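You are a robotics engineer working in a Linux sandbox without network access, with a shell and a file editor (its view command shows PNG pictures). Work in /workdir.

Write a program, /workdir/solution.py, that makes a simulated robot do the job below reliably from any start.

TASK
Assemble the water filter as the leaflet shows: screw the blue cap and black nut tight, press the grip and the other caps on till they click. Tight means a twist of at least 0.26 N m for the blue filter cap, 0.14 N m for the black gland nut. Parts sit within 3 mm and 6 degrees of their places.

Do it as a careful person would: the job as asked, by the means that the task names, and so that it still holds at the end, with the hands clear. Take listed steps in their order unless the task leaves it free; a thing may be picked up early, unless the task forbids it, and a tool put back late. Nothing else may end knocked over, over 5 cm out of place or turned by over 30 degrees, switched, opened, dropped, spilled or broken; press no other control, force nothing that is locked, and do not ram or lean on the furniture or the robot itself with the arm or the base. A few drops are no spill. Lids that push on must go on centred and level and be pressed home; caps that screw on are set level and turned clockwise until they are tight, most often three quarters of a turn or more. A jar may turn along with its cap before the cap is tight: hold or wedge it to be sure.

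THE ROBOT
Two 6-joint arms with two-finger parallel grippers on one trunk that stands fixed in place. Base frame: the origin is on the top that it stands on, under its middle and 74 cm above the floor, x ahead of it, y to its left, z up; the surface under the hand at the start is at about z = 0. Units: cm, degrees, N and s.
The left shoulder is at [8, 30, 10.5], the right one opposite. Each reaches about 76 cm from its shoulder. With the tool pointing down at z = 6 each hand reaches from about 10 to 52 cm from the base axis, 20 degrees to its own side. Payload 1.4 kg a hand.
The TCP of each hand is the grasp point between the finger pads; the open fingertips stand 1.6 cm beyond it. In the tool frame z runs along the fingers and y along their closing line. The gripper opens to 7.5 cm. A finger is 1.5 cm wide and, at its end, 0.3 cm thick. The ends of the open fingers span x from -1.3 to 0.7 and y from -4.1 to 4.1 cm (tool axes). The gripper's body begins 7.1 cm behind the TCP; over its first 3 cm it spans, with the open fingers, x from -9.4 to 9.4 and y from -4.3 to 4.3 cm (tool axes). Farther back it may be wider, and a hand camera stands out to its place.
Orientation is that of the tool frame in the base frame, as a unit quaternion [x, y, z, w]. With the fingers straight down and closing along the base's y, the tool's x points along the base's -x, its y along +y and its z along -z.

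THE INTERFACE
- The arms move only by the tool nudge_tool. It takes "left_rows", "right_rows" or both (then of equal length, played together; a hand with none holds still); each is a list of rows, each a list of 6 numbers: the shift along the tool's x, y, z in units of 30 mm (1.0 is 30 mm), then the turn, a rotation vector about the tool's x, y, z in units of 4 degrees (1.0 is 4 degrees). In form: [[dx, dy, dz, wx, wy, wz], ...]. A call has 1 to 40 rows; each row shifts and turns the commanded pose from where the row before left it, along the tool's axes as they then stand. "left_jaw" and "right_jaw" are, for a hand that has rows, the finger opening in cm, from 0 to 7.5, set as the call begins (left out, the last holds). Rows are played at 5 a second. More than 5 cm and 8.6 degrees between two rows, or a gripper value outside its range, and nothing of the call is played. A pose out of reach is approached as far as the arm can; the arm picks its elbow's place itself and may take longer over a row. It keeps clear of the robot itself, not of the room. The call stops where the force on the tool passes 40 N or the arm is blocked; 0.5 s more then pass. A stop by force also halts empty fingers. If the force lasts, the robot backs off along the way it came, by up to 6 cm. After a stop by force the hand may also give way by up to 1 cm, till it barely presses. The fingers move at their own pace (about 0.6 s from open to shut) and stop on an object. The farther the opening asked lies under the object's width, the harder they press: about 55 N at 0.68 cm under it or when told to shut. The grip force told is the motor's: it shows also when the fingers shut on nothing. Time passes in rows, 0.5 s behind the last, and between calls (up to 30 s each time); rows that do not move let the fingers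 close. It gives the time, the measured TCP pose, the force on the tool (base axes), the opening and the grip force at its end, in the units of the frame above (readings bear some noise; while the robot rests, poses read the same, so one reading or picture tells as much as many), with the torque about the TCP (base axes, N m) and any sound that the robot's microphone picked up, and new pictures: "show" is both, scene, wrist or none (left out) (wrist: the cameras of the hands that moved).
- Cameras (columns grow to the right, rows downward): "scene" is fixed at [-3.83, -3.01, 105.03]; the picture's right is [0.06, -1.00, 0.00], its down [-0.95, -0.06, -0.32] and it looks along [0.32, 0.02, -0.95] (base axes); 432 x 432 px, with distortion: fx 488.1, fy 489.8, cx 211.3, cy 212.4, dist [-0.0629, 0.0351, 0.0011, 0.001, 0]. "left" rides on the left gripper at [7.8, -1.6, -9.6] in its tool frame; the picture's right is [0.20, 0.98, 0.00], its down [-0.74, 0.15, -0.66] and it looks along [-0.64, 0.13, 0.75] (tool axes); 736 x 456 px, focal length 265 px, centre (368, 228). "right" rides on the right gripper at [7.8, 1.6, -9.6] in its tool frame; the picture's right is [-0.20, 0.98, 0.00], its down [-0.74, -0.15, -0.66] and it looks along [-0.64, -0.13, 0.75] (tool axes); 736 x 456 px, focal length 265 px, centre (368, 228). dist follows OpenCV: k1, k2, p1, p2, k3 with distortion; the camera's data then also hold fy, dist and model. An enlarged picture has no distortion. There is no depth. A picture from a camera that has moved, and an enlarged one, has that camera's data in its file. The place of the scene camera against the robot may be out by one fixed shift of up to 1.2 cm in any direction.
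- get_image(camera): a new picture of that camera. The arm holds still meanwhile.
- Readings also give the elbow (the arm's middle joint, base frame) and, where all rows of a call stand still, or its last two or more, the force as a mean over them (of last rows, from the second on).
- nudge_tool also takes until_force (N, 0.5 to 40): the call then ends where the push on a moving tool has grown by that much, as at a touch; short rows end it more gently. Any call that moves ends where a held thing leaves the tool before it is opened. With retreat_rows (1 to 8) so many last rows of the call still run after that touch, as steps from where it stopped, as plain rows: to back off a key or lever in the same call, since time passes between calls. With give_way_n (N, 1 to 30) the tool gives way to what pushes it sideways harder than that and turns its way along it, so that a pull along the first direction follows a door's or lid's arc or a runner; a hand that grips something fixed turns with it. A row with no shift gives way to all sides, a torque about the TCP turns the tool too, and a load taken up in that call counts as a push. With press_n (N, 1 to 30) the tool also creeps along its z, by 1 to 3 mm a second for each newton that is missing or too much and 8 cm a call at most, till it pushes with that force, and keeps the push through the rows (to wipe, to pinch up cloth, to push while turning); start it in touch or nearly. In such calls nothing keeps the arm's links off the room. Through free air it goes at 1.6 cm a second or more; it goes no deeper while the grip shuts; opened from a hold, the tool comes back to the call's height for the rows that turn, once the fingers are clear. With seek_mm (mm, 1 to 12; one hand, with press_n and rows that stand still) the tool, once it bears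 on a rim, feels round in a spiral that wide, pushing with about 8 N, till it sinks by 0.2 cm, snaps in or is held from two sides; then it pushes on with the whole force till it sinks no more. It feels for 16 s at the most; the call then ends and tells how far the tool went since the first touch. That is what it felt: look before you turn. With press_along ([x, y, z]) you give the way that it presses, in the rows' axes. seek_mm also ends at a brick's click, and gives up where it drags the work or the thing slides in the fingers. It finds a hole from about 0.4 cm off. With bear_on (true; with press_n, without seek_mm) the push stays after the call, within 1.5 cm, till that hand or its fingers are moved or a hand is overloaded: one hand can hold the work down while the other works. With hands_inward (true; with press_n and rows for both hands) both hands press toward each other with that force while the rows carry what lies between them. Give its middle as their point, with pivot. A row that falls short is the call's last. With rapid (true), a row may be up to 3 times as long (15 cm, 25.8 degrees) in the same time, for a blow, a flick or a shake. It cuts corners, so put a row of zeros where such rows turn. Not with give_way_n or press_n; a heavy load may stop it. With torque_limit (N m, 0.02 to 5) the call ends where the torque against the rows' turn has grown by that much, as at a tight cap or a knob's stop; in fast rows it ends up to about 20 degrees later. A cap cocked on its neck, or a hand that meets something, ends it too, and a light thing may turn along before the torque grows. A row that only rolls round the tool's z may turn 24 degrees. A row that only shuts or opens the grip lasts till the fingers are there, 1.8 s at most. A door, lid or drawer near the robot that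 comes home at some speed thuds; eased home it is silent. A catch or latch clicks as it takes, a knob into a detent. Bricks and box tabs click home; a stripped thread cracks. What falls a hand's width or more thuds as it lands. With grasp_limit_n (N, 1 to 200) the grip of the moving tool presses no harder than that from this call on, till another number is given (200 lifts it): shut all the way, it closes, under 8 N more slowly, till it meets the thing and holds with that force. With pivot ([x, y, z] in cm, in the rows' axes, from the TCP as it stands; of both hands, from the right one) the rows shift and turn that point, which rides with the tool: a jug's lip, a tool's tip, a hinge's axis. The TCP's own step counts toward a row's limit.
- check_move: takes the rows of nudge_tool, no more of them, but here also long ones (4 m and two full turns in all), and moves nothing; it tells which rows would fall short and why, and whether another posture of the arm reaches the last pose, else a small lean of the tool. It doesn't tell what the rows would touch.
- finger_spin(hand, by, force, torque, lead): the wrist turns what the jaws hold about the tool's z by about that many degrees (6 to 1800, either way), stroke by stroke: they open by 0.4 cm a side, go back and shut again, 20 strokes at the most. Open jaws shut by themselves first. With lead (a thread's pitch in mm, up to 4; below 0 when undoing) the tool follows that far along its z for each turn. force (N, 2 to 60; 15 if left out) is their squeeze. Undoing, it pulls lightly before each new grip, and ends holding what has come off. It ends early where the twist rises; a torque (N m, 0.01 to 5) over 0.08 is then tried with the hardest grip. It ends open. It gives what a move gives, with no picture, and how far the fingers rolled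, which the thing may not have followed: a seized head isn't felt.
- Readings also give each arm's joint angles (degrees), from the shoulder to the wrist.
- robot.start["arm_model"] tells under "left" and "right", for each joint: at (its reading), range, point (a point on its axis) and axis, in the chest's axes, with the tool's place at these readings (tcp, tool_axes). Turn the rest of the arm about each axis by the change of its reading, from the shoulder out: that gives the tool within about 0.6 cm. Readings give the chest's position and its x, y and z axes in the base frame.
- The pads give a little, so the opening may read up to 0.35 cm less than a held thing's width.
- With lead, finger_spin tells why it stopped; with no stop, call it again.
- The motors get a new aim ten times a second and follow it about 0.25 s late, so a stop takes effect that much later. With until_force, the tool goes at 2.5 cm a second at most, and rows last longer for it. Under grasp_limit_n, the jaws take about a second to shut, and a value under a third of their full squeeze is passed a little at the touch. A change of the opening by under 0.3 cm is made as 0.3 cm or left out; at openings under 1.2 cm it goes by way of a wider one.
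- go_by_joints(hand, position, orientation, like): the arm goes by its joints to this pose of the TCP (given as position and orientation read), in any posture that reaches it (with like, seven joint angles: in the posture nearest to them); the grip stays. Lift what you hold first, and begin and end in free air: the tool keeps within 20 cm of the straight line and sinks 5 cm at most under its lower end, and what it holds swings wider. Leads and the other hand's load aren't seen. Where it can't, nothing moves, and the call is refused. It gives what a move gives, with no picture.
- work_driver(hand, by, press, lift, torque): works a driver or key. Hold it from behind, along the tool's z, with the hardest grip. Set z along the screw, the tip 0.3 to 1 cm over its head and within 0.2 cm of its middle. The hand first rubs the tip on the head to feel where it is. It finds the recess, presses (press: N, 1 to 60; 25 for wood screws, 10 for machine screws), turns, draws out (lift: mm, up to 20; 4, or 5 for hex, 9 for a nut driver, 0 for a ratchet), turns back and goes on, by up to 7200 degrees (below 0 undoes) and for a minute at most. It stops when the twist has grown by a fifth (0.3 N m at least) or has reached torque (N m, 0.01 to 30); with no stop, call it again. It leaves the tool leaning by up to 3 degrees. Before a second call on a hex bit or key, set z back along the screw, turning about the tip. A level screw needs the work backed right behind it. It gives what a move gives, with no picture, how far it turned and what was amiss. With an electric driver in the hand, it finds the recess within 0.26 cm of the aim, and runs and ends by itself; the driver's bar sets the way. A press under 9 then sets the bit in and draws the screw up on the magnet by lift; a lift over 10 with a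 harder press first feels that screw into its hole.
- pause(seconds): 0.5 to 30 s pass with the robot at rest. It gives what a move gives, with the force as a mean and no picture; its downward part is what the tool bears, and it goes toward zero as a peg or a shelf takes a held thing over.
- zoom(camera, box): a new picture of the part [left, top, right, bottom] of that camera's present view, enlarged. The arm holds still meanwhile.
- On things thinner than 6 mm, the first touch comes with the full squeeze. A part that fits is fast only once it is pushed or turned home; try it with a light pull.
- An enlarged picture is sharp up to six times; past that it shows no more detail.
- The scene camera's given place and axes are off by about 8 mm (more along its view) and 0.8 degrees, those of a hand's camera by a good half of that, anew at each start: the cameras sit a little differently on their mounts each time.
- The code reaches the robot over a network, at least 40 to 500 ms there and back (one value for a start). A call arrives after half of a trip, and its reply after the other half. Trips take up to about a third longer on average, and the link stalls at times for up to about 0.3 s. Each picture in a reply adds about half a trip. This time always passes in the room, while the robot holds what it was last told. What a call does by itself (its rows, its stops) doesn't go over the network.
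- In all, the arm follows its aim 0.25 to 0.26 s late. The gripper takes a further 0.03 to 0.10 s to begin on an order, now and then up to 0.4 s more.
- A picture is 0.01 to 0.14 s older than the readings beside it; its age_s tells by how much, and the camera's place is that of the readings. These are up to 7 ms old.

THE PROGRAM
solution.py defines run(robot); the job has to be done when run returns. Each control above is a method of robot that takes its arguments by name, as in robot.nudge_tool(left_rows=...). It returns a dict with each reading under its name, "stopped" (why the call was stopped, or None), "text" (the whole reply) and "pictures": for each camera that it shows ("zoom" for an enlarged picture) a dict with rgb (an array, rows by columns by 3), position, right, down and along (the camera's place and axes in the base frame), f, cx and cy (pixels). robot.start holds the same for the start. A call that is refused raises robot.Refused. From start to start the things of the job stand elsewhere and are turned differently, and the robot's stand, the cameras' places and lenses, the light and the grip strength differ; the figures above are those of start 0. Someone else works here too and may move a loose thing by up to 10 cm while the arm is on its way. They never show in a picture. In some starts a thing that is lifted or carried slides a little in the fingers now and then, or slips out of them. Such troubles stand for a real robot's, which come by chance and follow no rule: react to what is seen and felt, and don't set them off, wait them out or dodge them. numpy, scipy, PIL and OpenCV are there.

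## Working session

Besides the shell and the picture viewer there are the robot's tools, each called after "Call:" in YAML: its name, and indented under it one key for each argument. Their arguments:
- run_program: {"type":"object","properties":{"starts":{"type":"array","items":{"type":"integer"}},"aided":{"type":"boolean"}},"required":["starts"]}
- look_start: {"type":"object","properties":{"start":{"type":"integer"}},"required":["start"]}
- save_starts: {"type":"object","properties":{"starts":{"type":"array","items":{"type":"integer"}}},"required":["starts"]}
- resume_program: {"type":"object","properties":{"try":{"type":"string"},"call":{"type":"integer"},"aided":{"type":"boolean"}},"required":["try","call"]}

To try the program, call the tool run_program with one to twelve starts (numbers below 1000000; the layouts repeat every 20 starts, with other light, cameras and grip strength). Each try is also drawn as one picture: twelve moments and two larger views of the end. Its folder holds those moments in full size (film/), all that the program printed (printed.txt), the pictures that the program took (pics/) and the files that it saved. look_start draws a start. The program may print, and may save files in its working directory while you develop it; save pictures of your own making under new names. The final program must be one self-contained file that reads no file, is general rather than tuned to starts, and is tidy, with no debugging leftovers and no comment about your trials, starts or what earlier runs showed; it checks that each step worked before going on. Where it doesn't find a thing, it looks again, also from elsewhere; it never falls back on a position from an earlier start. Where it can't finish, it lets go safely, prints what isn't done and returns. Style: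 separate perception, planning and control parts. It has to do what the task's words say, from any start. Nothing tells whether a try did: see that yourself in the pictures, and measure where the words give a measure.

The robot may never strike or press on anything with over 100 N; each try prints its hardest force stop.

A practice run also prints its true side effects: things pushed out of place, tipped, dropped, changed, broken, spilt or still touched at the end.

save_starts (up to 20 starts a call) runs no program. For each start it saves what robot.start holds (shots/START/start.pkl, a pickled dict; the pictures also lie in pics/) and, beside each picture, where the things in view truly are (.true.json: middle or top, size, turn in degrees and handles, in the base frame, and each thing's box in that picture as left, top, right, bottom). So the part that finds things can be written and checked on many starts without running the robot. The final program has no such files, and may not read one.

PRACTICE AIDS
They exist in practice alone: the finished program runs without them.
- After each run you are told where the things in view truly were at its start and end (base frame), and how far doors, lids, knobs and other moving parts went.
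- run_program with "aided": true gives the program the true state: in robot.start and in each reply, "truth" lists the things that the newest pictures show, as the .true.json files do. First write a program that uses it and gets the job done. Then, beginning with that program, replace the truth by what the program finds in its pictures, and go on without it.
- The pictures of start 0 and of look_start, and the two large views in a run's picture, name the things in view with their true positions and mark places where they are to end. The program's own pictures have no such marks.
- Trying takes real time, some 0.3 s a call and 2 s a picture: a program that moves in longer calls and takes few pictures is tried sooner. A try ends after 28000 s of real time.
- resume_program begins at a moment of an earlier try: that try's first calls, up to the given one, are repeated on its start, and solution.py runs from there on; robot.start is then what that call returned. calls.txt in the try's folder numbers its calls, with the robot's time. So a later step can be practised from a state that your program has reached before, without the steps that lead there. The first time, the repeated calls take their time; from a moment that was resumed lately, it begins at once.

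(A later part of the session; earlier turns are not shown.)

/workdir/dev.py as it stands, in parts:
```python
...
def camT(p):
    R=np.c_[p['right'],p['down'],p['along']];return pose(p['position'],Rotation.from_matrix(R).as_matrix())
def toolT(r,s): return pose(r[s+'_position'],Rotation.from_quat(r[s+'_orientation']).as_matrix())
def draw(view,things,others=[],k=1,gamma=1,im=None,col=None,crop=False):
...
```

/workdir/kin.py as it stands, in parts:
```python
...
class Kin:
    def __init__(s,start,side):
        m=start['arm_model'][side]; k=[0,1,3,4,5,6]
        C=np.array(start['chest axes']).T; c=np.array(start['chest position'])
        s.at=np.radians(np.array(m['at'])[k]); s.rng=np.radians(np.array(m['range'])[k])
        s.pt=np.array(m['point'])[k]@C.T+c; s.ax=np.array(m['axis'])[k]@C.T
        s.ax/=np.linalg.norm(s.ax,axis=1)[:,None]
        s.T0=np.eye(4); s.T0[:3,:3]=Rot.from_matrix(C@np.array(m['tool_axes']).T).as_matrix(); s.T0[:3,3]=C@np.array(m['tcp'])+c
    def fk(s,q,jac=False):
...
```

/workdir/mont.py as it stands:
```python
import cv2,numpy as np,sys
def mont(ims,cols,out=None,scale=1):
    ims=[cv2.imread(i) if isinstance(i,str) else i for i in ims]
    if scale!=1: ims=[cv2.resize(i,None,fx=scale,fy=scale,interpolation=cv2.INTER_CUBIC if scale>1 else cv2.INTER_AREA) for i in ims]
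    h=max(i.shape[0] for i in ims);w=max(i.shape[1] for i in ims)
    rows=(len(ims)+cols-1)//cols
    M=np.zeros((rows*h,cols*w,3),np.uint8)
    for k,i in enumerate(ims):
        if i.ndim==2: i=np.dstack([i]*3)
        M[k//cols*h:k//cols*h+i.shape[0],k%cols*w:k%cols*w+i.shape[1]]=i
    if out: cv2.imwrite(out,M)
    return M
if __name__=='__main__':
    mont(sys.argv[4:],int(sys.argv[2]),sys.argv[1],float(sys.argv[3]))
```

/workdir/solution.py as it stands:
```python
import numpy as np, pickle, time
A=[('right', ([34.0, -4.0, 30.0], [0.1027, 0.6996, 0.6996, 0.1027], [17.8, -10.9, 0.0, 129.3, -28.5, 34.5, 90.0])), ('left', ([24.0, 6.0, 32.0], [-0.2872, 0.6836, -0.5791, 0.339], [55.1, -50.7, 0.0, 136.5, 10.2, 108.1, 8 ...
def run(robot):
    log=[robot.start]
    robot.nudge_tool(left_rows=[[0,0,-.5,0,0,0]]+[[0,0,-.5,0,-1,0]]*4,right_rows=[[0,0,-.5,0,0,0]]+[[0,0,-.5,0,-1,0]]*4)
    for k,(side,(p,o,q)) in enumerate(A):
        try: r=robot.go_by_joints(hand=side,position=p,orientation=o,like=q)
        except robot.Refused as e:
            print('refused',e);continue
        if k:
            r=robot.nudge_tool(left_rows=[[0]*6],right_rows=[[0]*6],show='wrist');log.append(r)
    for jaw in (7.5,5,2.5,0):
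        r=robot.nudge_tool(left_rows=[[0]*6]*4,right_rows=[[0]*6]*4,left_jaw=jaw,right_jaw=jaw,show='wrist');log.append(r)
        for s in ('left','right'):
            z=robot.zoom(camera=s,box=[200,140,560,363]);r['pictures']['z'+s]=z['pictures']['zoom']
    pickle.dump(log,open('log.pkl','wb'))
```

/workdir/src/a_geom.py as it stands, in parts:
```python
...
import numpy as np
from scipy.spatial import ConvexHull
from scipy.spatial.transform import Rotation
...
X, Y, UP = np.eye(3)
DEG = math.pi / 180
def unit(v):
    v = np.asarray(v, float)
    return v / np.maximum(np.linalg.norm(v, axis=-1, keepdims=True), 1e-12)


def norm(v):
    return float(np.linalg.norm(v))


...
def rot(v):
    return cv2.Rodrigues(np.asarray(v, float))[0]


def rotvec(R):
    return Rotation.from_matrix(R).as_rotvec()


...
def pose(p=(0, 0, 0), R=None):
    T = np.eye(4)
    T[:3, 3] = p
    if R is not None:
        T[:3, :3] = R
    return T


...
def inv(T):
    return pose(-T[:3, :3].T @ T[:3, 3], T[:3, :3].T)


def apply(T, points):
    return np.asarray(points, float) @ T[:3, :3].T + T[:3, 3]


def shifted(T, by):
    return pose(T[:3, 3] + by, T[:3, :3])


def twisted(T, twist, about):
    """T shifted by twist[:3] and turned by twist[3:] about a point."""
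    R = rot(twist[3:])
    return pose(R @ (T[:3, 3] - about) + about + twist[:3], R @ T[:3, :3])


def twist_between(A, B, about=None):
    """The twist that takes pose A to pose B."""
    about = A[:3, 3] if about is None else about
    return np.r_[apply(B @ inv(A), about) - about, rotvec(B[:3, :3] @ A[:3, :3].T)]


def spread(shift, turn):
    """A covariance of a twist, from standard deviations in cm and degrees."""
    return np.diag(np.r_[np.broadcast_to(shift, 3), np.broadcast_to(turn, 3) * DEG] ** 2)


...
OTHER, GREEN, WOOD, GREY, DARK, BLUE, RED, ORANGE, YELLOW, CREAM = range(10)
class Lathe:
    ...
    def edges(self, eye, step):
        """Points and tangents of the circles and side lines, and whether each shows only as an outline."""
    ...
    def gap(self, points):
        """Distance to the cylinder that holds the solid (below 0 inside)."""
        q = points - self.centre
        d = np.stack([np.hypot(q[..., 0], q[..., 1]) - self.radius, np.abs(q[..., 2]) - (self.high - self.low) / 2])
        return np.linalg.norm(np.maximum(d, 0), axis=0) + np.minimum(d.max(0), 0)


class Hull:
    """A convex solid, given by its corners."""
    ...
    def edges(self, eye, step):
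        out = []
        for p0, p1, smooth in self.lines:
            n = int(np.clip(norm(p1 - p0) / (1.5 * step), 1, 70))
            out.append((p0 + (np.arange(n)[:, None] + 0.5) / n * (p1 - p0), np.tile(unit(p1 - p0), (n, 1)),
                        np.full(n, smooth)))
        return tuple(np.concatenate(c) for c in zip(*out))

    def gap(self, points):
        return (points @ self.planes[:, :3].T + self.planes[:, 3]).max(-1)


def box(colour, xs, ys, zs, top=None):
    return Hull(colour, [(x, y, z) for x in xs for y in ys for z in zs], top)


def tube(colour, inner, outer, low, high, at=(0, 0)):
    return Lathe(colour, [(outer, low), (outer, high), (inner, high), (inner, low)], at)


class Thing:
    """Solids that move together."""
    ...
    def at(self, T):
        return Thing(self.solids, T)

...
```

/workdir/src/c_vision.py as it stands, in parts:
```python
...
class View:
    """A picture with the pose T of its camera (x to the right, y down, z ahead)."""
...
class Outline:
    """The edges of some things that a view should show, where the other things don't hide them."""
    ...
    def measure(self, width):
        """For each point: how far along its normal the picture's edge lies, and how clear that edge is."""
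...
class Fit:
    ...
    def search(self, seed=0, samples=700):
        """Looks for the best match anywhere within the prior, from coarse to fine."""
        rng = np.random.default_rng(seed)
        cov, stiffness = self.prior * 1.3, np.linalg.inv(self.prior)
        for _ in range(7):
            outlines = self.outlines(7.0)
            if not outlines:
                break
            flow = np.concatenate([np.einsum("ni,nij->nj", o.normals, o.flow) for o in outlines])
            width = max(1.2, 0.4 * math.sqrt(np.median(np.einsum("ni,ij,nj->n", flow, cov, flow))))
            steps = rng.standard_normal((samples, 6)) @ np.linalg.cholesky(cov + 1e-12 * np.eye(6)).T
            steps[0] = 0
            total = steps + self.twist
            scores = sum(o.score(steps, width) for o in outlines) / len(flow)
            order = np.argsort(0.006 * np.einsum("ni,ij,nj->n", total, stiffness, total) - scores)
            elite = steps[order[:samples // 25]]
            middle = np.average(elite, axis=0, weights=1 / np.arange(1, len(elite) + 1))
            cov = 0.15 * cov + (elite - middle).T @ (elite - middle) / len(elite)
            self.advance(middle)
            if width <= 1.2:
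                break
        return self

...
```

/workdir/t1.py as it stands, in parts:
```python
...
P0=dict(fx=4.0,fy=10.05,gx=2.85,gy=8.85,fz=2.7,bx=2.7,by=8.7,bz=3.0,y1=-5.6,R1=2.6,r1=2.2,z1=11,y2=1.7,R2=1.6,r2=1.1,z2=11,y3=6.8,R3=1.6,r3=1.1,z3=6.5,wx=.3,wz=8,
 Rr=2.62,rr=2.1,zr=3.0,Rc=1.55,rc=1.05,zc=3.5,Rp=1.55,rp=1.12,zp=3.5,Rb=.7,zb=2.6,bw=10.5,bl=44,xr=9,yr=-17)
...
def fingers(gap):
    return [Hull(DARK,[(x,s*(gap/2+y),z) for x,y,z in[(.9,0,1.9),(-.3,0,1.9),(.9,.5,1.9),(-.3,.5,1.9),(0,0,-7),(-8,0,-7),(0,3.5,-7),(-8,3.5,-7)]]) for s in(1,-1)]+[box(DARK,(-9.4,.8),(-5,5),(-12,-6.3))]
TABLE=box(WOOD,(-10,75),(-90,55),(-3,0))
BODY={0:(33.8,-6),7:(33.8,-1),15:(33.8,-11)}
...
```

View /workdir/v/a.png

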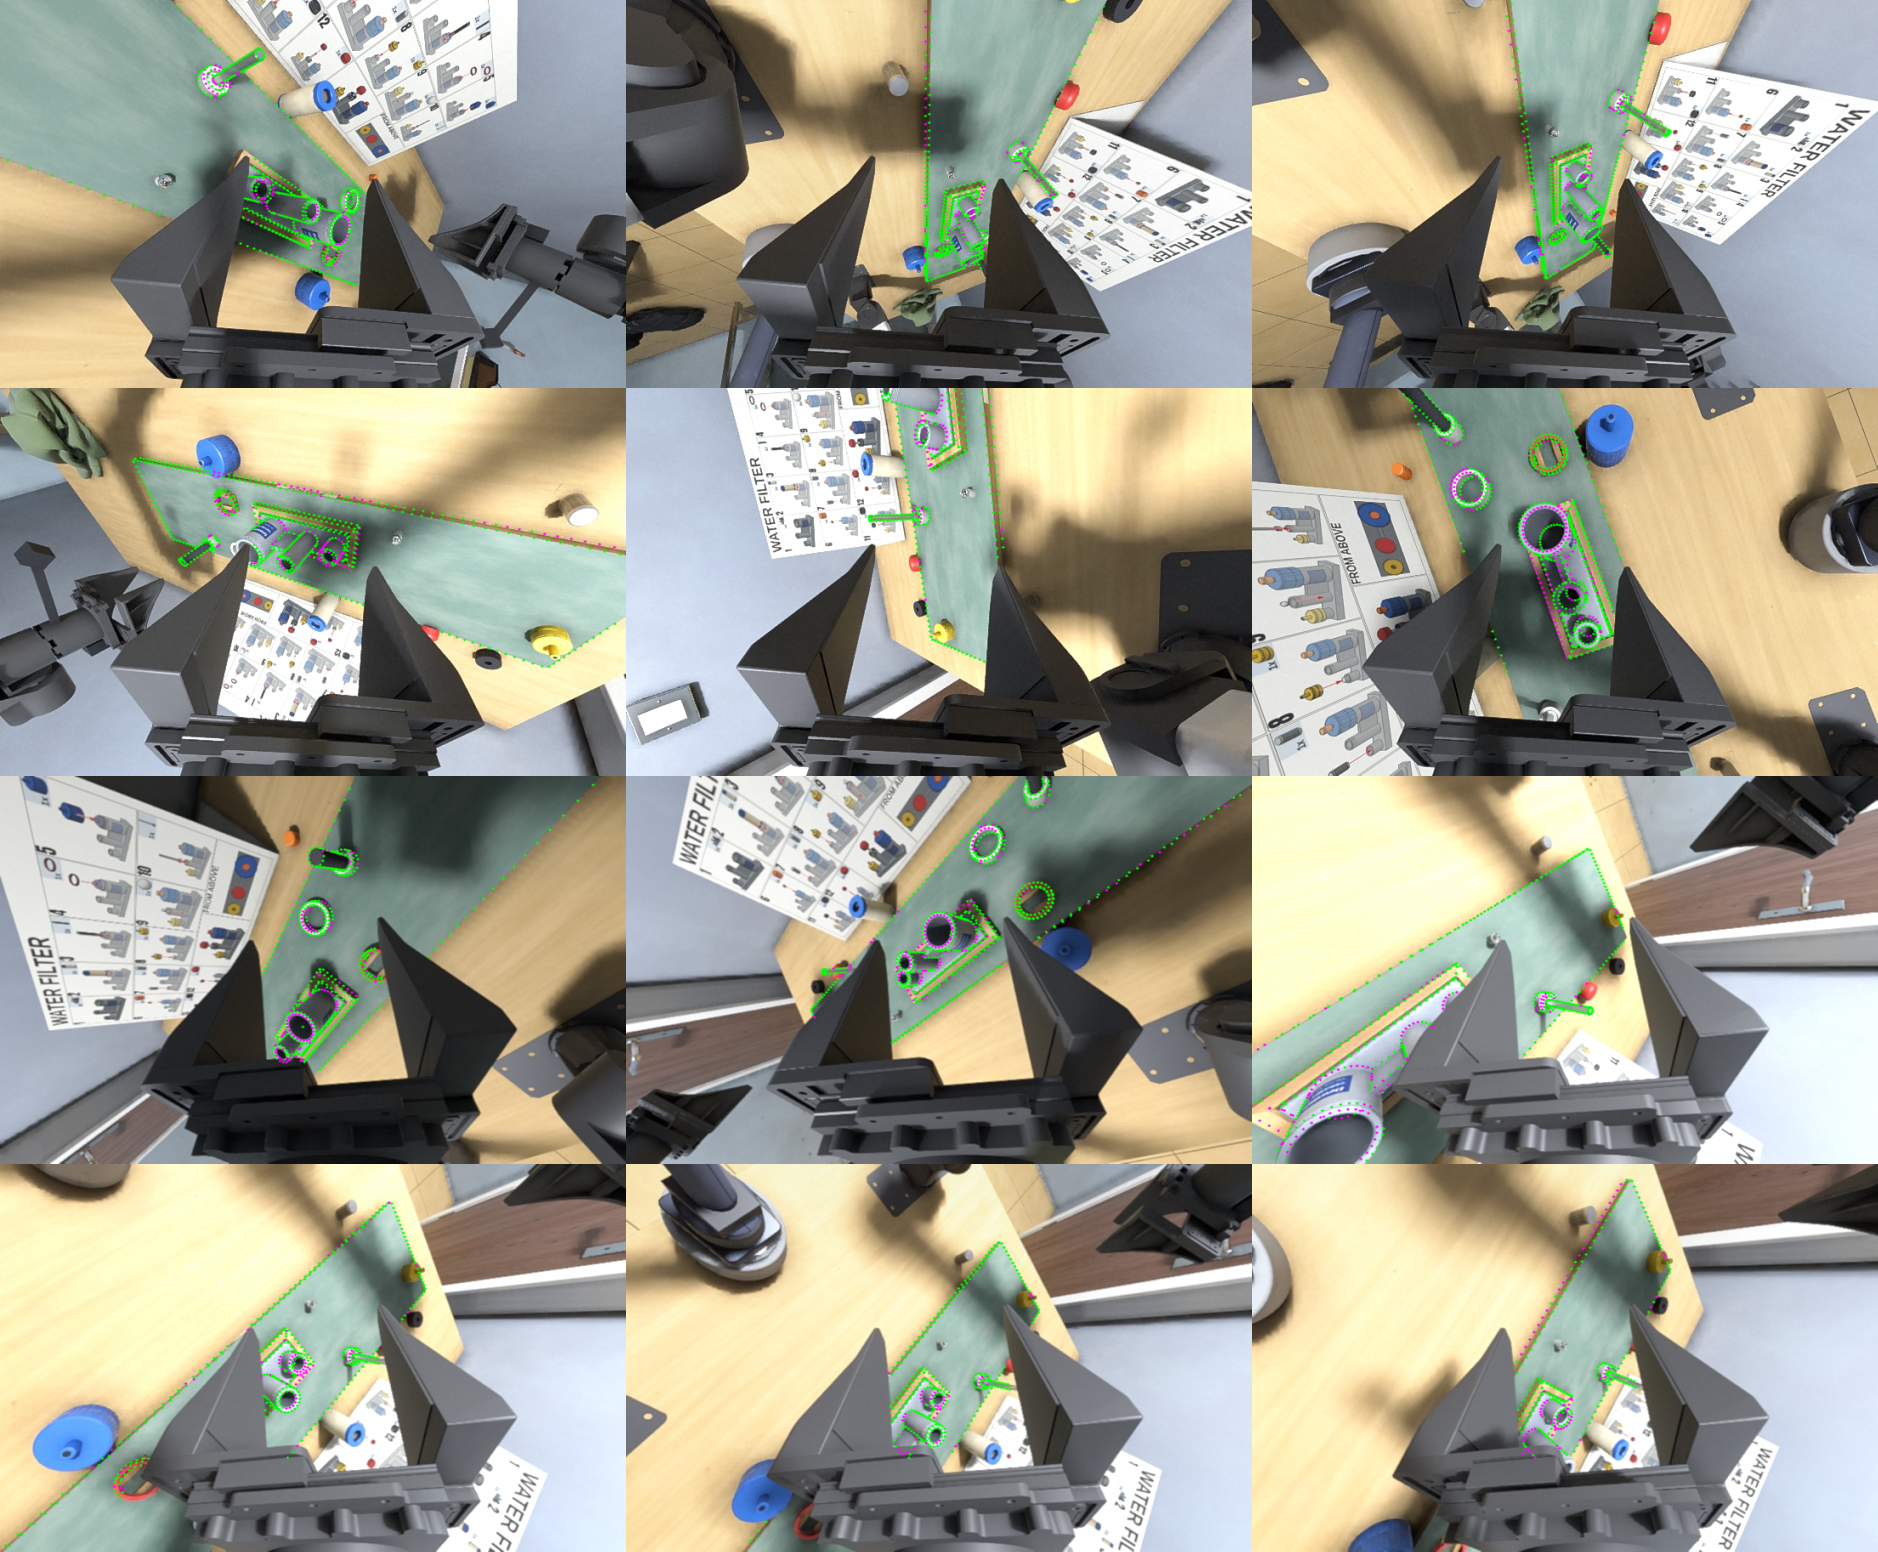

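```bash
cd /workdir
cat > ba.py <<'E'
from dev import *
from scipy.spatial import cKDTree
def allpts(view,things):
    out=[]
    for th in things:
        eye=apply(inv(th.T),view.eye)
        for so in th.solids:
            out.append(apply(th.T,so.edges(eye,5.0*max(norm(so.centre-eye),8)/view.f)[0]))
    return out
def adjust(make,P,free,items,iters=5,widths=(2.5,2,1.5,1.2,1,1,1,1),sd=.3,verbose=True):
    """items: list of dict(views=[(view,others)],T=pose of model,prior=cov). make(P)->solids"""
    P=dict(P);P0=dict(P);n=len(free)
    for it in range(iters):
        w=widths[min(it,len(widths)-1)]
        base=make(P);var=[make({**P,k:P[k]+2e-3}) for k in free]
        H=np.eye(n)/sd**2;g=np.array([P0[k]-P[k] for k in free])/sd**2;back=[];res=[]
        for I in items:
            T=I['T'];A=[];B=[];M=[];W=[]
            for v,others in I['views']:
                o=Outline(v,[Thing(base,T)],others,T[:3,3])
                if not len(o): continue
                miss,clear=o.measure(w)
                p0=allpts(v,[Thing(base,T)]);idx=cKDTree(np.concatenate(p0)).query(o.points)[1]
                J=np.einsum('ni,nij->nj',o.normals,o.flow);D=[]
                for s in var:
                    p1=allpts(v,[Thing(s,T)])
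                    d=np.concatenate([(b-a)/2e-3 if a.shape==b.shape else 0*a for a,b in zip(p0,p1)])[idx]
                    d[np.abs(d).max(1)>6]=0
                    D.append((J[:,:3]*d).sum(1))
                A.append(J);B.append(np.array(D).T);M.append(miss);W.append(clear/(1+(miss/(.7*w+.2))**2)**2)
            if not A: back.append(None);continue
            A,B,M,W=map(np.concatenate,(A,B,M,W))
            Haa=A.T@(A*W[:,None])+np.linalg.inv(I['prior']);Hab=A.T@(B*W[:,None]);ga=A.T@(W*M)
            S=np.linalg.solve(Haa,np.c_[Hab,ga])
            H+=B.T@(B*W[:,None])-Hab.T@S[:,:-1];g+=B.T@(W*M)-Hab.T@S[:,-1];back.append(S);res.append(np.abs(M[W>.05]))
        d=np.linalg.solve(H,g)
        for k,x in zip(free,d): P[k]+=x
        for I,S in zip(items,back):
            if S is not None: I['T']=twisted(I['T'],S[:,-1]-S[:,:-1]@d,I['T'][:3,3])
        if verbose: print(it,'median miss',round(np.median(np.concatenate(res)),3),'max step',round(np.abs(d).max(),3))
    s=np.sqrt(np.diag(np.linalg.inv(H)))
    print(' '.join(f'{k}={P[k]:.3f}'+('?' if e>.02 else '') for k,e in zip(free,s)))
    return P
E
cat > t2.py <<'E'
from ba import *
from t1 import *
res=pickle.load(open('cams1.pkl','rb'));items=[];meta=[]
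for st in BODY:
    L=pickle.load(open(f'runs/006_start{st}/log.pkl','rb'))
    for k,r in enumerate(L[1:]):
        s=r['side'];p=r['pictures'][s];v=View(p,res[st,k][0]);M=v.T@inv(camT(p))
        items.append(dict(views=[(v,[Thing(fingers(7.5),M@toolT(r,s)),Thing([TABLE])])],T=pose([*BODY[st],0]),prior=spread(1,3)))
        meta.append((st,k,s,camT(p),toolT(r,s),r[s+'_joint angles'],r[s+'_force'],r[s+'_torque']))
free=[k for k in P0 if k not in('bl','Rb','zb')]
P=adjust(board,P0,free,items,iters=7)
pickle.dump((P,[(m,pose([*BODY[m[0]],0])@inv(I['T'])@I['views'][0][0].T) for m,I in zip(meta,items)]),open('cams2.pkl','wb'))
E
time python3 t2.py
cat > t3.py <<'E'
from dev import *
from kin import Kin
from scipy.optimize import least_squares
P,D=pickle.load(open('cams2.pkl','rb'))
for st in (0,7,15):
  S=pickle.load(open(f'shots/{st}/start.pkl','rb'))
  for side in('left','right'):
    K=Kin(S,side);d=[(m,C) for m,C in D if m[0]==st and m[2]==side]
    def resid(x,mode):
        out=[]
        for m,C in d:
            q=np.radians(np.delete(m[5],2));T0,J,pts=K.fk(q,True);dq=x[:6].copy()
            if mode>=1:
                com=[(pts[1]+pts[2])/2,(pts[2]+pts[3])/2,T0[:3,3]*.4+pts[4]*.6];ms=[1.2,1.0,1.2]
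                tau=np.array([sum(mm*np.cross(c-pts[i],[0,0,-9.8])@J[3:,i]/100 for n,(c,mm) in enumerate(zip(com,ms)) if n+1>=min(i,3)) for i in range(6)])
                dq[1:5]+=x[12:16]*tau[1:5]
            T=K.fk(q+dq)@inv(T0)@m[4]
            Cc=T@twisted(np.eye(4),x[6:12],np.array([7.8,0,-9.6]))@inv(m[4])@m[3]
            if mode>=2: Cc=twisted(Cc,x[16:22],np.array([6,30*(1 if side=='left' else -1),0]))
            e=twist_between(Cc,C,T[:3,3]);out+=list(e[:3])+list(e[3:]*20)
        return np.r_[out,x*np.r_[[1]*6,[.2]*3,[10]*3,[3]*4,[.3]*3,[5]*3]]
    for mode in(0,1,2):
        o=least_squares(resid,np.zeros(22),args=(mode,),loss='soft_l1',f_scale=.1);r=o.fun[:-22].reshape(-1,6);x=o.x
        print(st,side,mode,'rms mm %.1f deg %.2f'%(10*np.sqrt((r[:,:3]**2).sum(1).mean()),np.sqrt((r[:,3:]**2).sum(1).mean())/20/DEG),'dq',x[:6]/DEG,'cam',x[6:9],x[9:12]/DEG,x[12:16]/DEG if mode else '',np.r_[x[16:19],x[19:]/DEG] if mode>1 else '')
E
python3 t3.py
```

```text
0 median miss 0.513 max step 0.21
1 median miss 0.405 max step 0.126
2 median miss 0.366 max step 0.097
3 median miss 0.337 max step 0.08
4 median miss 0.317 max step 0.078
5 median miss 0.301 max step 0.045
6 median miss 0.289 max step 0.025
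fx=4.068 fy=10.075 gx=2.757 gy=9.044 fz=2.935 bx=2.763 by=8.757 bz=3.205 y1=-5.600 R1=2.541 r1=2.011 z1=10.968 y2=1.797 R2=1.592 r2=0.998 z2=10.968 y3=7.002 R3=1.584 r3=1.044 z3=6.087 wx=0.391 wz=8.057? Rr=2.599 rr=2.035 zr=2.628 Rc=1.485 rc=0.954 zc=3.489? Rp=1.561 rp=1.122 zp=3.074 bw=10.474 xr=9.019 yr=-17.007
0 left 0 rms mm 3.0 deg 0.67 dq [ 1.37 -0.44  0.65 -1.21  1.69 -0.3 ] cam [ 0.3  -0.01 -0.15] [ 0.23 -0.34 -0.01]  
0 left 1 rms mm 2.6 deg 0.52 dq [ 1.33 -1.08 -0.89 -1.08  1.63 -0.32] cam [ 0.28  0.01 -0.07] [ 0.22 -0.21 -0.01] [0.12 0.3  0.09 0.13] 
0 left 2 rms mm 0.9 deg 0.21 dq [ 0.32 -0.08 -0.71 -1.02  0.94 -0.89] cam [0.3  0.03 0.02] [ 0.01 -0.05 -0.01] [0.09 0.13 0.25 0.68] [-0.29 -0.09 -0.09  0.07 -0.68 -0.02]
0 right 0 rms mm 1.6 deg 0.32 dq [-0.69  0.06  0.1   1.08 -1.15 -2.59] cam [-0.45 -0.13 -0.33] [ 0.65 -0.6   0.02]  
0 right 1 rms mm 1.6 deg 0.30 dq [-0.73 -0.11 -0.56  1.06 -1.19 -2.64] cam [-0.45 -0.15 -0.29] [ 0.59 -0.42  0.03] [0.04 0.11 0.22 0.4 ] 
0 right 2 rms mm 0.8 deg 0.16 dq [-0.3  -0.33 -0.38  1.44 -1.39 -2.11] cam [-0.43 -0.14 -0.39] [ 0.32 -0.53  0.02] [0.06 0.09 0.18 0.28] [ 0.59 -0.13 -0.22 -0.18 -0.59 -0.  ]
7 left 0 rms mm 1.7 deg 0.57 dq [ 0.3   0.82 -1.03  1.62  2.17 -0.34] cam [-0.48  0.12  0.05] [-0.11 -0.3  -0.02]  
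7 left 1 rms mm 1.6 deg 0.52 dq [ 0.34  0.79 -3.    1.81  2.23 -0.32] cam [-0.49  0.15  0.08] [-0.08 -0.31 -0.03] [-0.01  0.41 -0.19 -0.17] 
7 left 2 rms mm 1.3 deg 0.24 dq [ 0.31  0.69 -1.    1.13  1.79 -0.11] cam [-0.41  0.18 -0.15] [-0.04 -0.16 -0.05] [0.06 0.22 0.25 0.58] [ 0.6  -0.16  0.05 -0.07 -1.06 -0.  ]
7 right 0 rms mm 3.0 deg 0.46 dq [ 0.27  1.19 -1.41  2.26  1.79 -4.97] cam [0.21 0.14 0.38] [ 0.21  0.3  -0.08]  
7 right 1 rms mm 2.7 deg 0.53 dq [ 0.27  1.44 -1.79  2.02  1.83 -4.92] cam [0.21 0.15 0.37] [ 0.3   0.37 -0.08] [-0.07  0.06  0.35  0.09] 
7 right 2 rms mm 0.6 deg 0.19 dq [ 0.46  0.42 -0.59  2.    1.36 -4.54] cam [ 0.4   0.17 -0.01] [-0.09  0.34 -0.08] [0.04 0.15 0.13 0.15] [ 1.07  0.22 -0.12 -0.17 -1.06  0.04]
15 left 0 rms mm 3.0 deg 0.53 dq [-0.89  0.33 -0.14  2.11  1.04  3.6 ] cam [-0.29 -0.27  1.16] [-0.66  0.04  0.04]  
15 left 1 rms mm 3.1 deg 0.49 dq [-0.88  0.28 -1.86  2.59  1.07  3.58] cam [-0.29 -0.26  1.18] [-0.63  0.01  0.03] [ 0.    0.36 -0.62 -0.08] 
15 left 2 rms mm 1.1 deg 0.18 dq [ 0.35 -0.14 -0.35  2.34  1.02  4.91] cam [-0.24 -0.25  0.89] [-0.25  0.15  0.03] [0.08 0.11 0.32 0.61] [ 1.15  0.23 -0.34  0.02 -0.98  0.01]
15 right 0 rms mm 2.0 deg 0.50 dq [ 1.5   0.06  0.23 -0.5   2.67 -2.42] cam [0.05 0.12 0.11] [-0.65 -0.1  -0.04]  
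15 right 1 rms mm 1.8 deg 0.49 dq [ 1.48 -0.12 -0.31 -0.58  2.62 -2.44] cam [0.04 0.11 0.15] [-0.66 -0.11 -0.04] [0.03 0.1  0.17 0.01] 
15 right 2 rms mm 0.7 deg 0.21 dq [ 0.57  0.38 -0.27 -0.27  1.89 -2.97] cam [0.12 0.05 0.22] [-0.46  0.03 -0.04] [0.05 0.06 0.26 0.21] [ 0.13  0.25 -0.09  0.07 -0.88  0.04]
real	1m48.560s
user	1m47.925s
sys	0m0.804s
```

```bash
cd /workdir
python3 - <<'E'
from dev import *
from kin import Kin
P,D=pickle.load(open('cams2.pkl','rb'))
for st in (0,7):
  S=pickle.load(open(f'shots/{st}/start.pkl','rb'))
  for side in('left','right'):
    K=Kin(S,side)
    e=np.array([twist_between(K.fk(np.radians(np.delete(m[5],2))),m[4]) for m,C in D if m[0]==st and m[2]==side]);e[:,3:]/=DEG
    print(e.mean(0),e.std(0))
    c=np.array([np.r_[(inv(m[4])@m[3])[:3,3],rotvec((inv(m[4])@m[3])[:3,:3])/DEG] for m,C in D if m[0]==st and m[2]==side]);print('  cam',np.array2string(c.mean(0),precision=3),c.std(0))
E
```

```text
[-0.02  0.    0.02  0.01 -0.02  0.02] [0.01 0.02 0.03 0.04 0.08 0.06]
  cam [  7.811  -1.616  -9.63  -34.341 -27.965  74.686] [0.03 0.04 0.02 0.06 0.06 0.04]
[-0.01  0.01  0.01  0.    0.   -0.03] [0.03 0.03 0.03 0.05 0.07 0.09]
  cam [  7.811   1.625  -9.591 -29.486 -36.25   96.734] [0.04 0.02 0.02 0.06 0.07 0.05]
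[ 0.   -0.01 -0.01  0.    0.   -0.01] [0.02 0.03 0.02 0.05 0.09 0.05]
  cam [  7.853  -1.628  -9.635 -34.357 -27.949  74.689] [0.02 0.03 0.02 0.06 0.11 0.04]
[-0.   -0.01 -0.02 -0.   -0.02  0.01] [0.02 0.02 0.02 0.05 0.06 0.05]
  cam [  7.82    1.609  -9.638 -29.484 -36.254  96.782] [0.02 0.05 0.02 0.06 0.07 0.05]
```

```bash
cd /workdir; cat > src/b_shapes.py <<'E'
from src.a_geom import *  # DEV
# =====================================================================================================================
# SHAPES: the fixtures, the parts and the hand. The work frame has its origin on the table under the pump body's middle.
# =====================================================================================================================

BOARD_TOP = 1.5
BIG, PUMP, INLET = (0, -5.6), (0, 1.8), (0, 7.0)


def nest_side(corners):
    return Hull(WOOD, [(x, y, z) for x, y in corners for z in (BOARD_TOP, 2.93)])


TABLE = Thing([box(WOOD, (-60, 45), (-90, 75), (-3, 0))])
BOARD = Thing([box(WOOD, (-7.5, 13.5), (-44, 44), (0, BOARD_TOP), GREEN)]
              + [nest_side([(s * x, t * y) for x, y in ((4.07, 10.07), (2.8, 9.0)) for t in (1, -1)]) for s in (1, -1)]
              + [nest_side([(t * x, s * y) for x, y in ((4.07, 10.07), (2.8, 9.0)) for t in (1, -1)]) for s in (1, -1)]
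              + [tube(GREY, 2.05, 2.6, BOARD_TOP, 2.63, (9, -17)), tube(GREY, 0.96, 1.49, BOARD_TOP, 3.5, (9, -26)),
                 tube(GREY, 1.12, 1.56, BOARD_TOP, 3.07, (9, 17))])
BODY = Thing([box(GREY, (-2.76, 2.76), (-8.76, 8.76), (BOARD_TOP, 3.2)), box(GREY, (-0.4, 0.4), (-3.1, 0.3), (3.2, 8.05)),
              tube(GREY, 2.03, 2.55, 3.2, 11, BIG), tube(GREY, 1.03, 1.6, 3.2, 11, PUMP),
              tube(GREY, 1.05, 1.6, 3.2, 6.1, INLET)])


def hand_solids(side, gap):
    return [Hull(DARK, [(x, s * (gap / 2 + y), z) for x, y, z in [(.9, 0, 1.9), (-.3, 0, 1.9), (.9, .5, 1.9), (-.3, .5, 1.9), (0, 0, -7), (-8, 0, -7), (0, 3.5, -7), (-8, 3.5, -7)]]) for s in (1, -1)] + [box(DARK, (-9.4, .8), (-5, 5), (-12, -6.3))]


def hand_balls(side, gap):
    """Balls (x, y, z, radius) in the tool frame that cover the hand and its camera."""
    balls = [(x, s * (gap / 2 + y), z, r) for s in (1, -1)
             for x, y, z, r in ((0.2, 0.2, 1.1, 0.6), (-0.4, 0.3, 0, 0.9), (-1.3, 0.6, -1.6, 1.4), (-2.6, 1, -3.6, 2.1), (-4, 1.4, -5.8, 2.8))]
    balls += [(x, y, -9, 3) for x in (-7, -2) for y in (-3, 3)] + [(-4.4, 0, -13, 4), (-4.4, 0, -17, 4)]
    balls += [(8, -1.6 if side == "left" else 1.6, -10.5, 2.6), (4, 0, -12, 1.5)]
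    return np.array(balls, float)
E
cat > src/d_arm.py <<'E'
from src.c_vision import *  # DEV
from src.b_shapes import *  # DEV
# =====================================================================================================================
# KINEMATICS, and what the pictures teach about the arm's errors
# =====================================================================================================================

JOINTS = [0, 1, 3, 4, 5, 6]


def read_pose(reply, side):
    return pose(reply[side + "_position"], Rotation.from_quat(reply[side + "_orientation"]).as_matrix())


def camera_pose(picture):
    axes = np.c_[picture["right"], picture["down"], picture["along"]]
    return pose(picture["position"], Rotation.from_matrix(axes).as_matrix())


class Chain:
    """The arm as its motors read it, in the base frame. Every method takes many postures at once."""

    def __init__(self, start, side):
        model = start["arm_model"][side]
        chest = pose(start["chest position"], np.array(start["chest axes"]).T)
        self.home, self.limits = (np.radians(np.array(model[key])[JOINTS]) for key in ("at", "range"))
        self.points = apply(chest, np.array(model["point"])[JOINTS])
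        self.axes = unit(np.array(model["axis"])[JOINTS] @ chest[:3, :3].T)
        self.tool = chest @ pose(model["tcp"], Rotation.from_matrix(np.array(model["tool_axes"]).T).as_matrix())
        self.cross = np.cross(np.eye(3), self.axes[:, None])

    def forward(self, q):
        """The tool's pose, and each joint's axis and a point on it."""
        R, p = np.tile(np.eye(3), (len(q), 1, 1)), np.zeros((len(q), 3))
        axes, points = np.empty((2, len(q), 6, 3))
        for k, K in enumerate(self.cross):
            axes[:, k], points[:, k] = R @ self.axes[k], R @ self.points[k] + p
            turn = (q[:, k] - self.home[k])[:, None, None]
            R = R @ (np.eye(3) + np.sin(turn) * K + (1 - np.cos(turn)) * K @ K)
            p = points[:, k] - R @ self.points[k]
        T = np.tile(np.eye(4), (len(q), 1, 1))
        T[:, :3, :3], T[:, :3, 3] = R, p
        return T @ self.tool, axes, points

    def solve(self, goals, seed=None):
        """Postures that reach the goals, joint limits aside, and which of them were found."""
        if seed is None:
            q = np.tile(np.radians([0, 0, 100, 40, 90, 0]), (len(goals), 1))
            wrist = (goals @ inv(self.tool) @ np.r_[self.points[4], 1])[:, :3] - self.points[0]
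            q[:, 0] = np.arctan2(wrist[:, 1], wrist[:, 0]) * self.axes[0, 2]
        else:
            q = np.array(np.broadcast_to(seed, (len(goals), 6)))
        busy = np.arange(len(goals))
        for _ in range(25):
            T, axes, points = self.forward(q[busy])
            turn = Rotation.from_matrix(goals[busy, :3, :3] @ T[:, :3, :3].swapaxes(1, 2)).as_rotvec()
            miss = np.c_[goals[busy, :3, 3] - T[:, :3, 3], 25 * turn]
            J = np.concatenate([np.cross(axes, T[:, None, :3, 3] - points), 25 * axes], axis=2)
            step = np.linalg.solve(J @ J.swapaxes(1, 2) + 0.5 * np.eye(6), J @ miss[..., None])[..., 0]
            q[busy] += step / np.maximum(np.abs(step).max(1, keepdims=True) / 0.6, 1)
            q[:, [2, 4]] = np.clip(q[:, [2, 4]], 0.1, 3.1)
            busy = busy[np.abs(miss).max(1) > 0.01]
            if not len(busy):
                break
        return (q + math.pi) % (2 * math.pi) - math.pi, ~np.isin(np.arange(len(goals)), busy)

    def leeway(self, q):
        return np.minimum(q - self.limits[:, 0], self.limits[:, 1] - q).min(-1)


class Arm:
    """One arm: its readings, and a Kalman filter over the errors between them and the hand's true pose.

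    The errors are joint offsets, sag of four joints under the arm's weight, a twist of the base, a fixed twist of the
    tool, and a twist of the tool that holds only near the present posture."""

    OFFSET, SAG, BASE, TOOL, LOCAL = slice(0, 6), slice(6, 10), slice(10, 16), slice(16, 22), slice(22, 28)
    LOCAL_SPREAD = np.r_[[0.09] * 3, [0.2 * DEG] * 3]

    def __init__(self, start, side):
        self.side, self.chain = side, Chain(start, side)
        self.work = np.eye(4)
        self.errors = np.zeros(28)
        self.errors[self.SAG] = np.array([0.06, 0.12, 0.22, 0.35]) * DEG
        self.errors[14] = -0.8 * DEG
        self.doubt = np.diag(np.r_[np.array([0.8, 0.7, 1.0, 1.8, 2.0, 3.6, 0.04, 0.06, 0.08, 0.25]) * DEG, [0.7] * 3,
                                   [0.5 * DEG] * 3, [0.25] * 3, [0.4 * DEG] * 3, self.LOCAL_SPREAD] ** 2)
        self.told_mount = inv(read_pose(start, side)) @ camera_pose(start["pictures"][side])
        self.mount_count = 1
        self.mount = self.told_mount
        self.gains = np.ones(3)
        self.held = None
        self.q = self.chain.home
        self.read(start)

    def read(self, reply):
        self.gap, self.force = reply[self.side + "_finger_gap"], np.array(reply[self.side + "_force"])
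        self.grip = reply[self.side + "_finger_force"]
        self.note(read_pose(reply, self.side), np.radians(reply[self.side + "_joint angles"])[JOINTS])
        if self.side in reply["pictures"]:
            self.mount_count += 1
            seen = inv(self.reading) @ camera_pose(reply["pictures"][self.side])
            step = twist_between(self.told_mount, seen) / self.mount_count
            self.told_mount = twisted(self.told_mount, step, self.told_mount[:3, 3])

    def note(self, reading, near):
        q = self.chain.solve(reading[None], near)[0][0]
        keep = np.ones(28)
        keep[self.LOCAL] = math.exp(-norm((q - self.q) * [1, 1, 1, 1, 0.7, 0.5]) / 0.9 - 0.01)
        self.errors *= keep
        self.doubt *= np.outer(keep, keep)
        self.doubt[self.LOCAL, self.LOCAL] += np.diag((1 - keep[self.LOCAL] ** 2) * self.LOCAL_SPREAD ** 2)
        self.reading, self.q = reading, q
        self.T = self.true_poses(q[None])[0]

    def bend(self, q, errors):
        T, axes, points = self.chain.forward(q)
        masses = np.stack([(points[:, 1] + points[:, 2]) / 2, (points[:, 2] + points[:, 3]) / 2,
                           0.4 * T[:, :3, 3] + 0.6 * points[:, 4]], axis=1)
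        weights = np.array([[1.2, 1, 1.2], [0, 1, 1.2], [0, 0, 1.2], [0, 0, 1.2]]) * 0.098
        torque = np.einsum("njmi,nji,jm->nj", np.cross(UP, masses[:, None] - points[:, 1:5, None]), axes[:, 1:5], weights)
        return errors[self.OFFSET] + np.pad(torque * errors[self.SAG], ((0, 0), (1, 1)))

    def ends(self, errors):
        return (self.work @ twisted(np.eye(4), errors[self.BASE], self.chain.points[0]),
                twisted(np.eye(4), errors[self.TOOL] + errors[self.LOCAL], np.zeros(3)))

    def true_poses(self, q, errors=None):
        errors = self.errors if errors is None else errors
        base, tool = self.ends(errors)
        return base @ self.chain.forward(q + self.bend(q, errors))[0] @ tool

    def postures(self, goals, seed=None):
        """The readings at which the hand truly has these poses, and how far each is from a joint limit."""
        base, tool = self.ends(self.errors)
        bent, found = self.chain.solve(inv(base) @ np.asarray(goals) @ inv(tool), seed)
        q = bent - self.bend(bent - self.bend(bent, self.errors), self.errors)
        return q, np.where(found, self.chain.leeway(q), -1.0)

    def sensitivity(self):
        return np.array([twist_between(self.T, self.true_poses(self.q[None], self.errors + 1e-4 * e)[0]) * 1e4
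                         for e in np.eye(28)]).T

    def pose_doubt(self):
        H = self.sensitivity()
        return H @ self.doubt @ H.T

    def learn(self, seen, prior, posterior):
        """Takes in a pose of the hand that was fitted to a picture, starting from the present pose with that prior."""
        information = np.linalg.inv(posterior) - np.linalg.inv(prior) + 1e-6 * np.eye(6)
        noise = np.linalg.inv(information) + spread(0.02, 0.05)
        pull = np.linalg.solve(information, np.linalg.solve(prior, twist_between(self.T, seen)))
        before = self.errors.copy()
        for _ in range(3):
            H = self.sensitivity()
            gain = self.doubt @ H.T @ np.linalg.inv(H @ self.doubt @ H.T + noise)
            self.errors = before + gain @ (twist_between(self.T, seen) + pull + H @ (self.errors - before))
            self.T = self.true_poses(self.q[None])[0]
        self.doubt = self.doubt - gain @ H @ self.doubt
        self.doubt = (self.doubt + self.doubt.T) / 2

    def hand(self):
        return Thing(hand_solids(self.side, self.gap), self.T)

    def balls(self, q, gap=None, load=True):
        """Balls (n x m x 4) that cover the forearm, the hand and what it holds, at each of n postures."""
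        local = hand_balls(self.side, self.gap if gap is None else gap)
        if load and self.held is not None:
            local = np.vstack([local, self.held.balls_in_hand()])
        base, tool = self.ends(self.errors)
        T, _, points = self.chain.forward(q + self.bend(q, self.errors))
        T, points = base @ T @ tool, apply(base, points)
        hand = np.einsum("nij,mj->nmi", T[:, :3, :3], local[:, :3]) + T[:, None, :3, 3]
        links = [points[:, a] + s * (points[:, a + 1] - points[:, a]) for a in (1, 2) for s in (0, 0.2, 0.4, 0.6, 0.8)]
        centres = np.concatenate([np.stack(links + [points[:, 3], points[:, 4]], axis=1), hand], axis=1)
        radii = np.r_[[4.5] * 12, local[:, 3]]
        return np.concatenate([centres, np.broadcast_to(radii[:, None], (len(q), len(radii), 1))], axis=2)
E
cat > src/e_motion.py <<'E'
from src.d_arm import *  # DEV
# =====================================================================================================================
# PLANNING: free paths
# =====================================================================================================================

LIMIT_MARGIN = 1.5 * DEG
UPPER_ARM = 5


class Trouble(Exception):
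    """A step did not work."""


def clearance(balls, things, other=None):
    """The least gap between each row of balls and the things, or the balls of the other arm."""
    moving = balls[:, UPPER_ARM:]
    least = np.full(len(balls), 9.0)
    for thing in things:
        local = apply(inv(thing.T), moving[..., :3])
        for solid in thing.solids:
            near = np.linalg.norm(local - solid.centre, axis=-1) - moving[..., 3] < solid.bound + 4
            if near.any():
                np.minimum.at(least, np.nonzero(near)[0], solid.gap(local[near]) - moving[..., 3][near])
    own = balls[:, 16:, None], balls[:, None, :UPPER_ARM]
    pairs = [own] if other is None else [own, (balls[:, :, None], other[None, None])]
    for a, b in pairs:
        least = np.minimum(least, (np.linalg.norm(a[..., :3] - b[..., :3], axis=-1) - a[..., 3] - b[..., 3]).min((1, 2)))
    return least


def between(a, b, step=3 * DEG):
    return np.linspace(a, b, max(2, math.ceil(np.abs((b - a) * [1, 1, 1, 0.7, 0.7, 0.5]).max() / step) + 1))


def line(A, B, step=0.5, turn=2 * DEG):
    """Poses on the straight way from A to B, without A."""
    twist = twist_between(A, B)
    n = max(1, math.ceil(max(norm(twist[:3]) / step, norm(twist[3:]) / turn)))
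    return np.array([twisted(A, twist * (k + 1) / n, A[:3, 3]) for k in range(n)])


def find_path(arm, goal, things, other, margin=1.5):
    """Postures from the present one to the goal that keep clear of everything, or None."""
    def room(q):
        return clearance(arm.balls(q), things, other)

    ends = np.array([arm.q, goal])
    tight = np.minimum(room(ends) - 0.15, margin)

    def free(a, b):
        q = between(a, b)
        need = np.minimum(margin, (tight + 2.5 * np.abs(q[:, None] - ends).max(2)).min(1))
        return bool(np.all(room(q) >= need))

    if free(*ends):
        return between(*ends)
    rng = np.random.default_rng(0)
    raised = np.array([shifted(T, UP * h) @ pose(R=rot(-Y * p * DEG)) for T in arm.true_poses(ends)
                       for h in (2, 4, 7, 11, 16) for p in (0, 12, 25, 40)])
    q, leeway = arm.postures(raised)
    mixed = ends[0] + rng.random((260, 1)) * (ends[1] - ends[0]) + rng.normal(size=(260, 6)) * rng.uniform(0.1, 0.7, (260, 1))
    vias = np.vstack([q[leeway > LIMIT_MARGIN], mixed[arm.chain.leeway(mixed) > LIMIT_MARGIN]])
    vias = vias[room(vias) > margin]
    nodes = np.vstack([ends, vias])
    cost = np.linalg.norm((nodes[:, None] - nodes) * [1, 1, 1, 0.8, 0.8, 0.6], axis=2) + 0.15
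    checked = set()
    for _ in range(400):
        total, before = dijkstra(cost, indices=0, return_predecessors=True)
        if total[1] > 1e5:
            break
        route = [1]
        while route[-1]:
            route.append(before[route[-1]])
        legs = list(zip(route[:0:-1], route[-2::-1]))
        for leg in legs:
            if leg not in checked and not free(nodes[leg[0]], nodes[leg[1]]):
                cost[leg] = cost[leg[::-1]] = 1e6
                break
            checked.add(leg)
        else:
            return np.vstack([between(nodes[a], nodes[b])[k > 0:] for k, (a, b) in enumerate(legs)])
    return None


# =====================================================================================================================
# CONTROL: the robot's calls
# =====================================================================================================================

def rows_along(start, poses, step, turn):
    """Rows of nudge_tool that lead through the poses, no longer than step (cm) and turn (degrees)."""
    poses = [start, *poses]
    moves = np.array([twist_between(A, B) for A, B in zip(poses, poses[1:])])
    effort = np.maximum(np.linalg.norm(moves[:, :3], axis=1) / step, np.linalg.norm(moves[:, 3:], axis=1) / (turn * DEG))
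    marks = np.r_[0, np.cumsum(effort + 1e-9)]
    pace = np.ones(math.ceil(marks[-1]) + (marks[-1] > 2))
    pace[[0, -1]] = 0.5
    rows, now = [], start
    for mark in np.cumsum(pace) / pace.sum() * marks[-1]:
        k = min(np.searchsorted(marks, mark, side="right"), len(moves)) - 1
        T = twisted(poses[k], moves[k] * (mark - marks[k]) / (marks[k + 1] - marks[k]), poses[k][:3, 3])
        local = inv(now) @ T
        rows.append([*map(float, local[:3, 3] / 3), *map(float, rotvec(local[:3, :3]) / (4 * DEG))])
        now = T
    return rows


STILL = [0.0] * 6


class Rig:
    """Sends the robot's calls and keeps both arms' readings up to date."""

    def __init__(self, robot):
        self.robot = robot
        self.arms = {side: Arm(robot.start, side) for side in ("left", "right")}
        self.reply = robot.start

    def other(self, arm):
        return self.arms["left" if arm.side == "right" else "right"]

    def call(self, name, **arguments):
        try:
            self.reply = getattr(self.robot, name)(**arguments)
        except self.robot.Refused as refusal:
            raise Trouble(f"the robot refused {name}: {refusal}") from refusal
        if "left_position" in self.reply:
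            for arm in self.arms.values():
                arm.read(self.reply)
        return self.reply

    def play(self, arm, rows, jaw=None, **options):
        """Plays rows with one hand. Returns why the call was stopped, or None."""
        if jaw is not None:
            options[arm.side + "_jaw"] = float(np.clip(jaw, 0, 7.5))
        for k in range(0, len(rows), 40):
            stopped = self.call("nudge_tool", **{arm.side + "_rows": rows[k:k + 40]}, **options)["stopped"]
            if stopped:
                return stopped
        return None

    def follow(self, arm, postures, step=4.2, turn=7.6, **options):
        return self.play(arm, rows_along(arm.reading, arm.chain.forward(postures)[0], step, turn), **options)

    def straight(self, arm, goal, step=2.0, turn=5.0, **options):
        """Moves the hand straight to a true pose."""
        q, leeway = arm.postures(line(arm.T, goal, 1.0, 4 * DEG), arm.q)
        if leeway.min() < min(-0.3 * DEG, arm.chain.leeway(arm.q) - 0.3 * DEG):
            raise Trouble(f"the {arm.side} hand can't reach along its way")
        return self.follow(arm, q, step, turn, **options)

    def picture(self, arm, box=None):
        """A view of the hand's camera, whole or enlarged."""
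        if box is None:
            picture = self.call("get_image", camera=arm.side)["pictures"][arm.side]
        else:
            picture = self.call("zoom", camera=arm.side, box=[int(round(b)) for b in box])["pictures"]["zoom"]
        arm.note(camera_pose(picture) @ inv(arm.told_mount), arm.q)
        return View(picture, arm.T @ arm.mount, arm.gains)
E
sed -i 's/^from scipy.spatial import ConvexHull/from scipy.sparse.csgraph import dijkstra\nfrom scipy.spatial import ConvexHull/' src/a_geom.py
cat > build.py <<'E'
import sys,re
# usage: build.py out main_file [module letters]
def cat(fs): return '\n\n'.join(''.join(l for l in open(f) if not l.rstrip().endswith('# DEV')).strip('\n')+'\n' for f in fs)
if __name__=='__main__':
    import glob
    fs=[f for f in sorted(glob.glob('src/?_*.py')) if len(sys.argv)<3 or f[4] in sys.argv[2]]
    s=cat(fs)+'\n\n'+open('devhook.py').read()+'\n\n'+cat([sys.argv[1]])
    open('solution.py','w').write(s);compile(s,'solution.py','exec')
E
cat > devhook.py <<'E'
import pickle as _pk, time as _tm, os as _os
class Logged:
    """dev only: records calls and replies (pictures are kept as jpg-free png by the tool; here in one stream file)"""
    def __init__(s, robot):
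        s._r=robot; s.start=robot.start; s.Refused=robot.Refused; s.n=0
        s._f=open('log.stream','wb'); s._put('start',{},robot.start)
    def _put(s,name,kw,r):
        if isinstance(r,dict):
            r=dict(r); r['pictures']={k:{**p,'rgb':cv2.imencode('.png',np.asarray(p['rgb']),[cv2.IMWRITE_PNG_COMPRESSION,1])[1]} for k,p in r.get('pictures',{}).items()}
        _pk.dump((name,kw,r),s._f); s._f.flush()
    def __getattr__(s,name):
        def f(**kw):
            s.n+=1
            try: r=getattr(s._r,name)(**kw)
            except s.Refused as e:
                s._put(name,kw,str(e)); raise
            s._put(name,kw,r); return r
        return f
E
cat >> dev.py <<'E'
from src.e_motion import *
def load(run,decode=True):
    out=[];f=open(f'/workdir/runs/{run}/log.stream','rb')
    while True:
        try: n,kw,r=pickle.load(f)
        except Exception: return out
        if isinstance(r,dict) and decode:
            for p in r['pictures'].values(): p['rgb']=cv2.imdecode(p['rgb'],1)
        out.append((n,kw,r))
E
python3 - <<'E'
from dev import *
S=pickle.load(open('shots/0/start.pkl','rb'))
a=Arm(S,'left');rng=np.random.default_rng(0)
q=rng.uniform(a.chain.limits[:,0]*[.6,1,1,1,1,1],a.chain.limits[:,1]*[.6,.7,1,1,1,1],(1000,6));T=a.true_poses(q);t=time.time();q2,l=a.postures(T);print(time.time()-t,(l>-.01).mean(),np.percentile(np.abs(q-q2).max(1),[50,80,90]))
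m=(T[:,0,3]>12)&(T[:,2,3]>0)&(T[:,2,3]<35)&(T[:,2,2]<.3);print(m.sum(),(l>-.01)[m].mean())
t=time.time();print(np.sqrt(np.diag(a.pose_doubt())),time.time()-t)
# EKF check against the earlier camera fits
P,D=pickle.load(open('cams2.pkl','rb'))
for st in (0,7,15):
  S=pickle.load(open(f'shots/{st}/start.pkl','rb'))
  for side in('left','right'):
    a=Arm(S,side);e=[]
    for m,C in D:
        if m[0]==st and m[2]==side:
            a.note(m[3]@inv(a.told_mount),np.radians(np.delete(m[5],2)));seen=C@inv(a.mount);tw=twist_between(a.T,seen);e.append((norm(tw[:3])*10,norm(tw[3:])/DEG))
            a.learn(seen,spread(5,20),spread(.04,.08))
    print(st,side,' '.join('%.0f/%.1f'%x for x in e))
E
```

```text
0.07940173149108887 0.742 [0.   3.14 3.14]
228 0.9473684210526315
[1.13 1.13 0.99 0.04 0.04 0.07] 0.017163753509521484
0 left 9/1.3 2/0.1 2/0.7 1/0.5 2/0.4 1/0.5 1/0.2 1/0.3 1/0.2 1/0.5 3/0.2 1/0.4
0 right 8/2.8 2/0.3 4/0.4 3/0.2 8/0.3 2/0.5 1/0.2 0/0.1 1/0.2 2/0.2 1/0.1 1/0.2
7 left 4/2.0 2/0.1 5/0.7 1/0.5 1/0.3 5/0.3 1/0.2 1/0.1 2/0.3 3/0.3 2/0.3 1/0.2
7 right 9/5.9 1/0.3 2/0.5 3/0.1 4/0.7 2/0.7 0/0.2 1/0.1 1/0.2 1/0.1 1/0.4 1/0.2
15 left 19/3.7 3/0.3 5/0.5 3/0.2 3/0.2 3/0.1 1/0.2 1/0.3 3/0.2 1/0.3 3/0.3 1/0.2
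15 right 6/3.8 1/0.1 1/0.4 1/0.2 4/0.8 2/0.7 1/0.2 1/0.0 2/0.3 1/0.4 2/0.2 1/0.2
```

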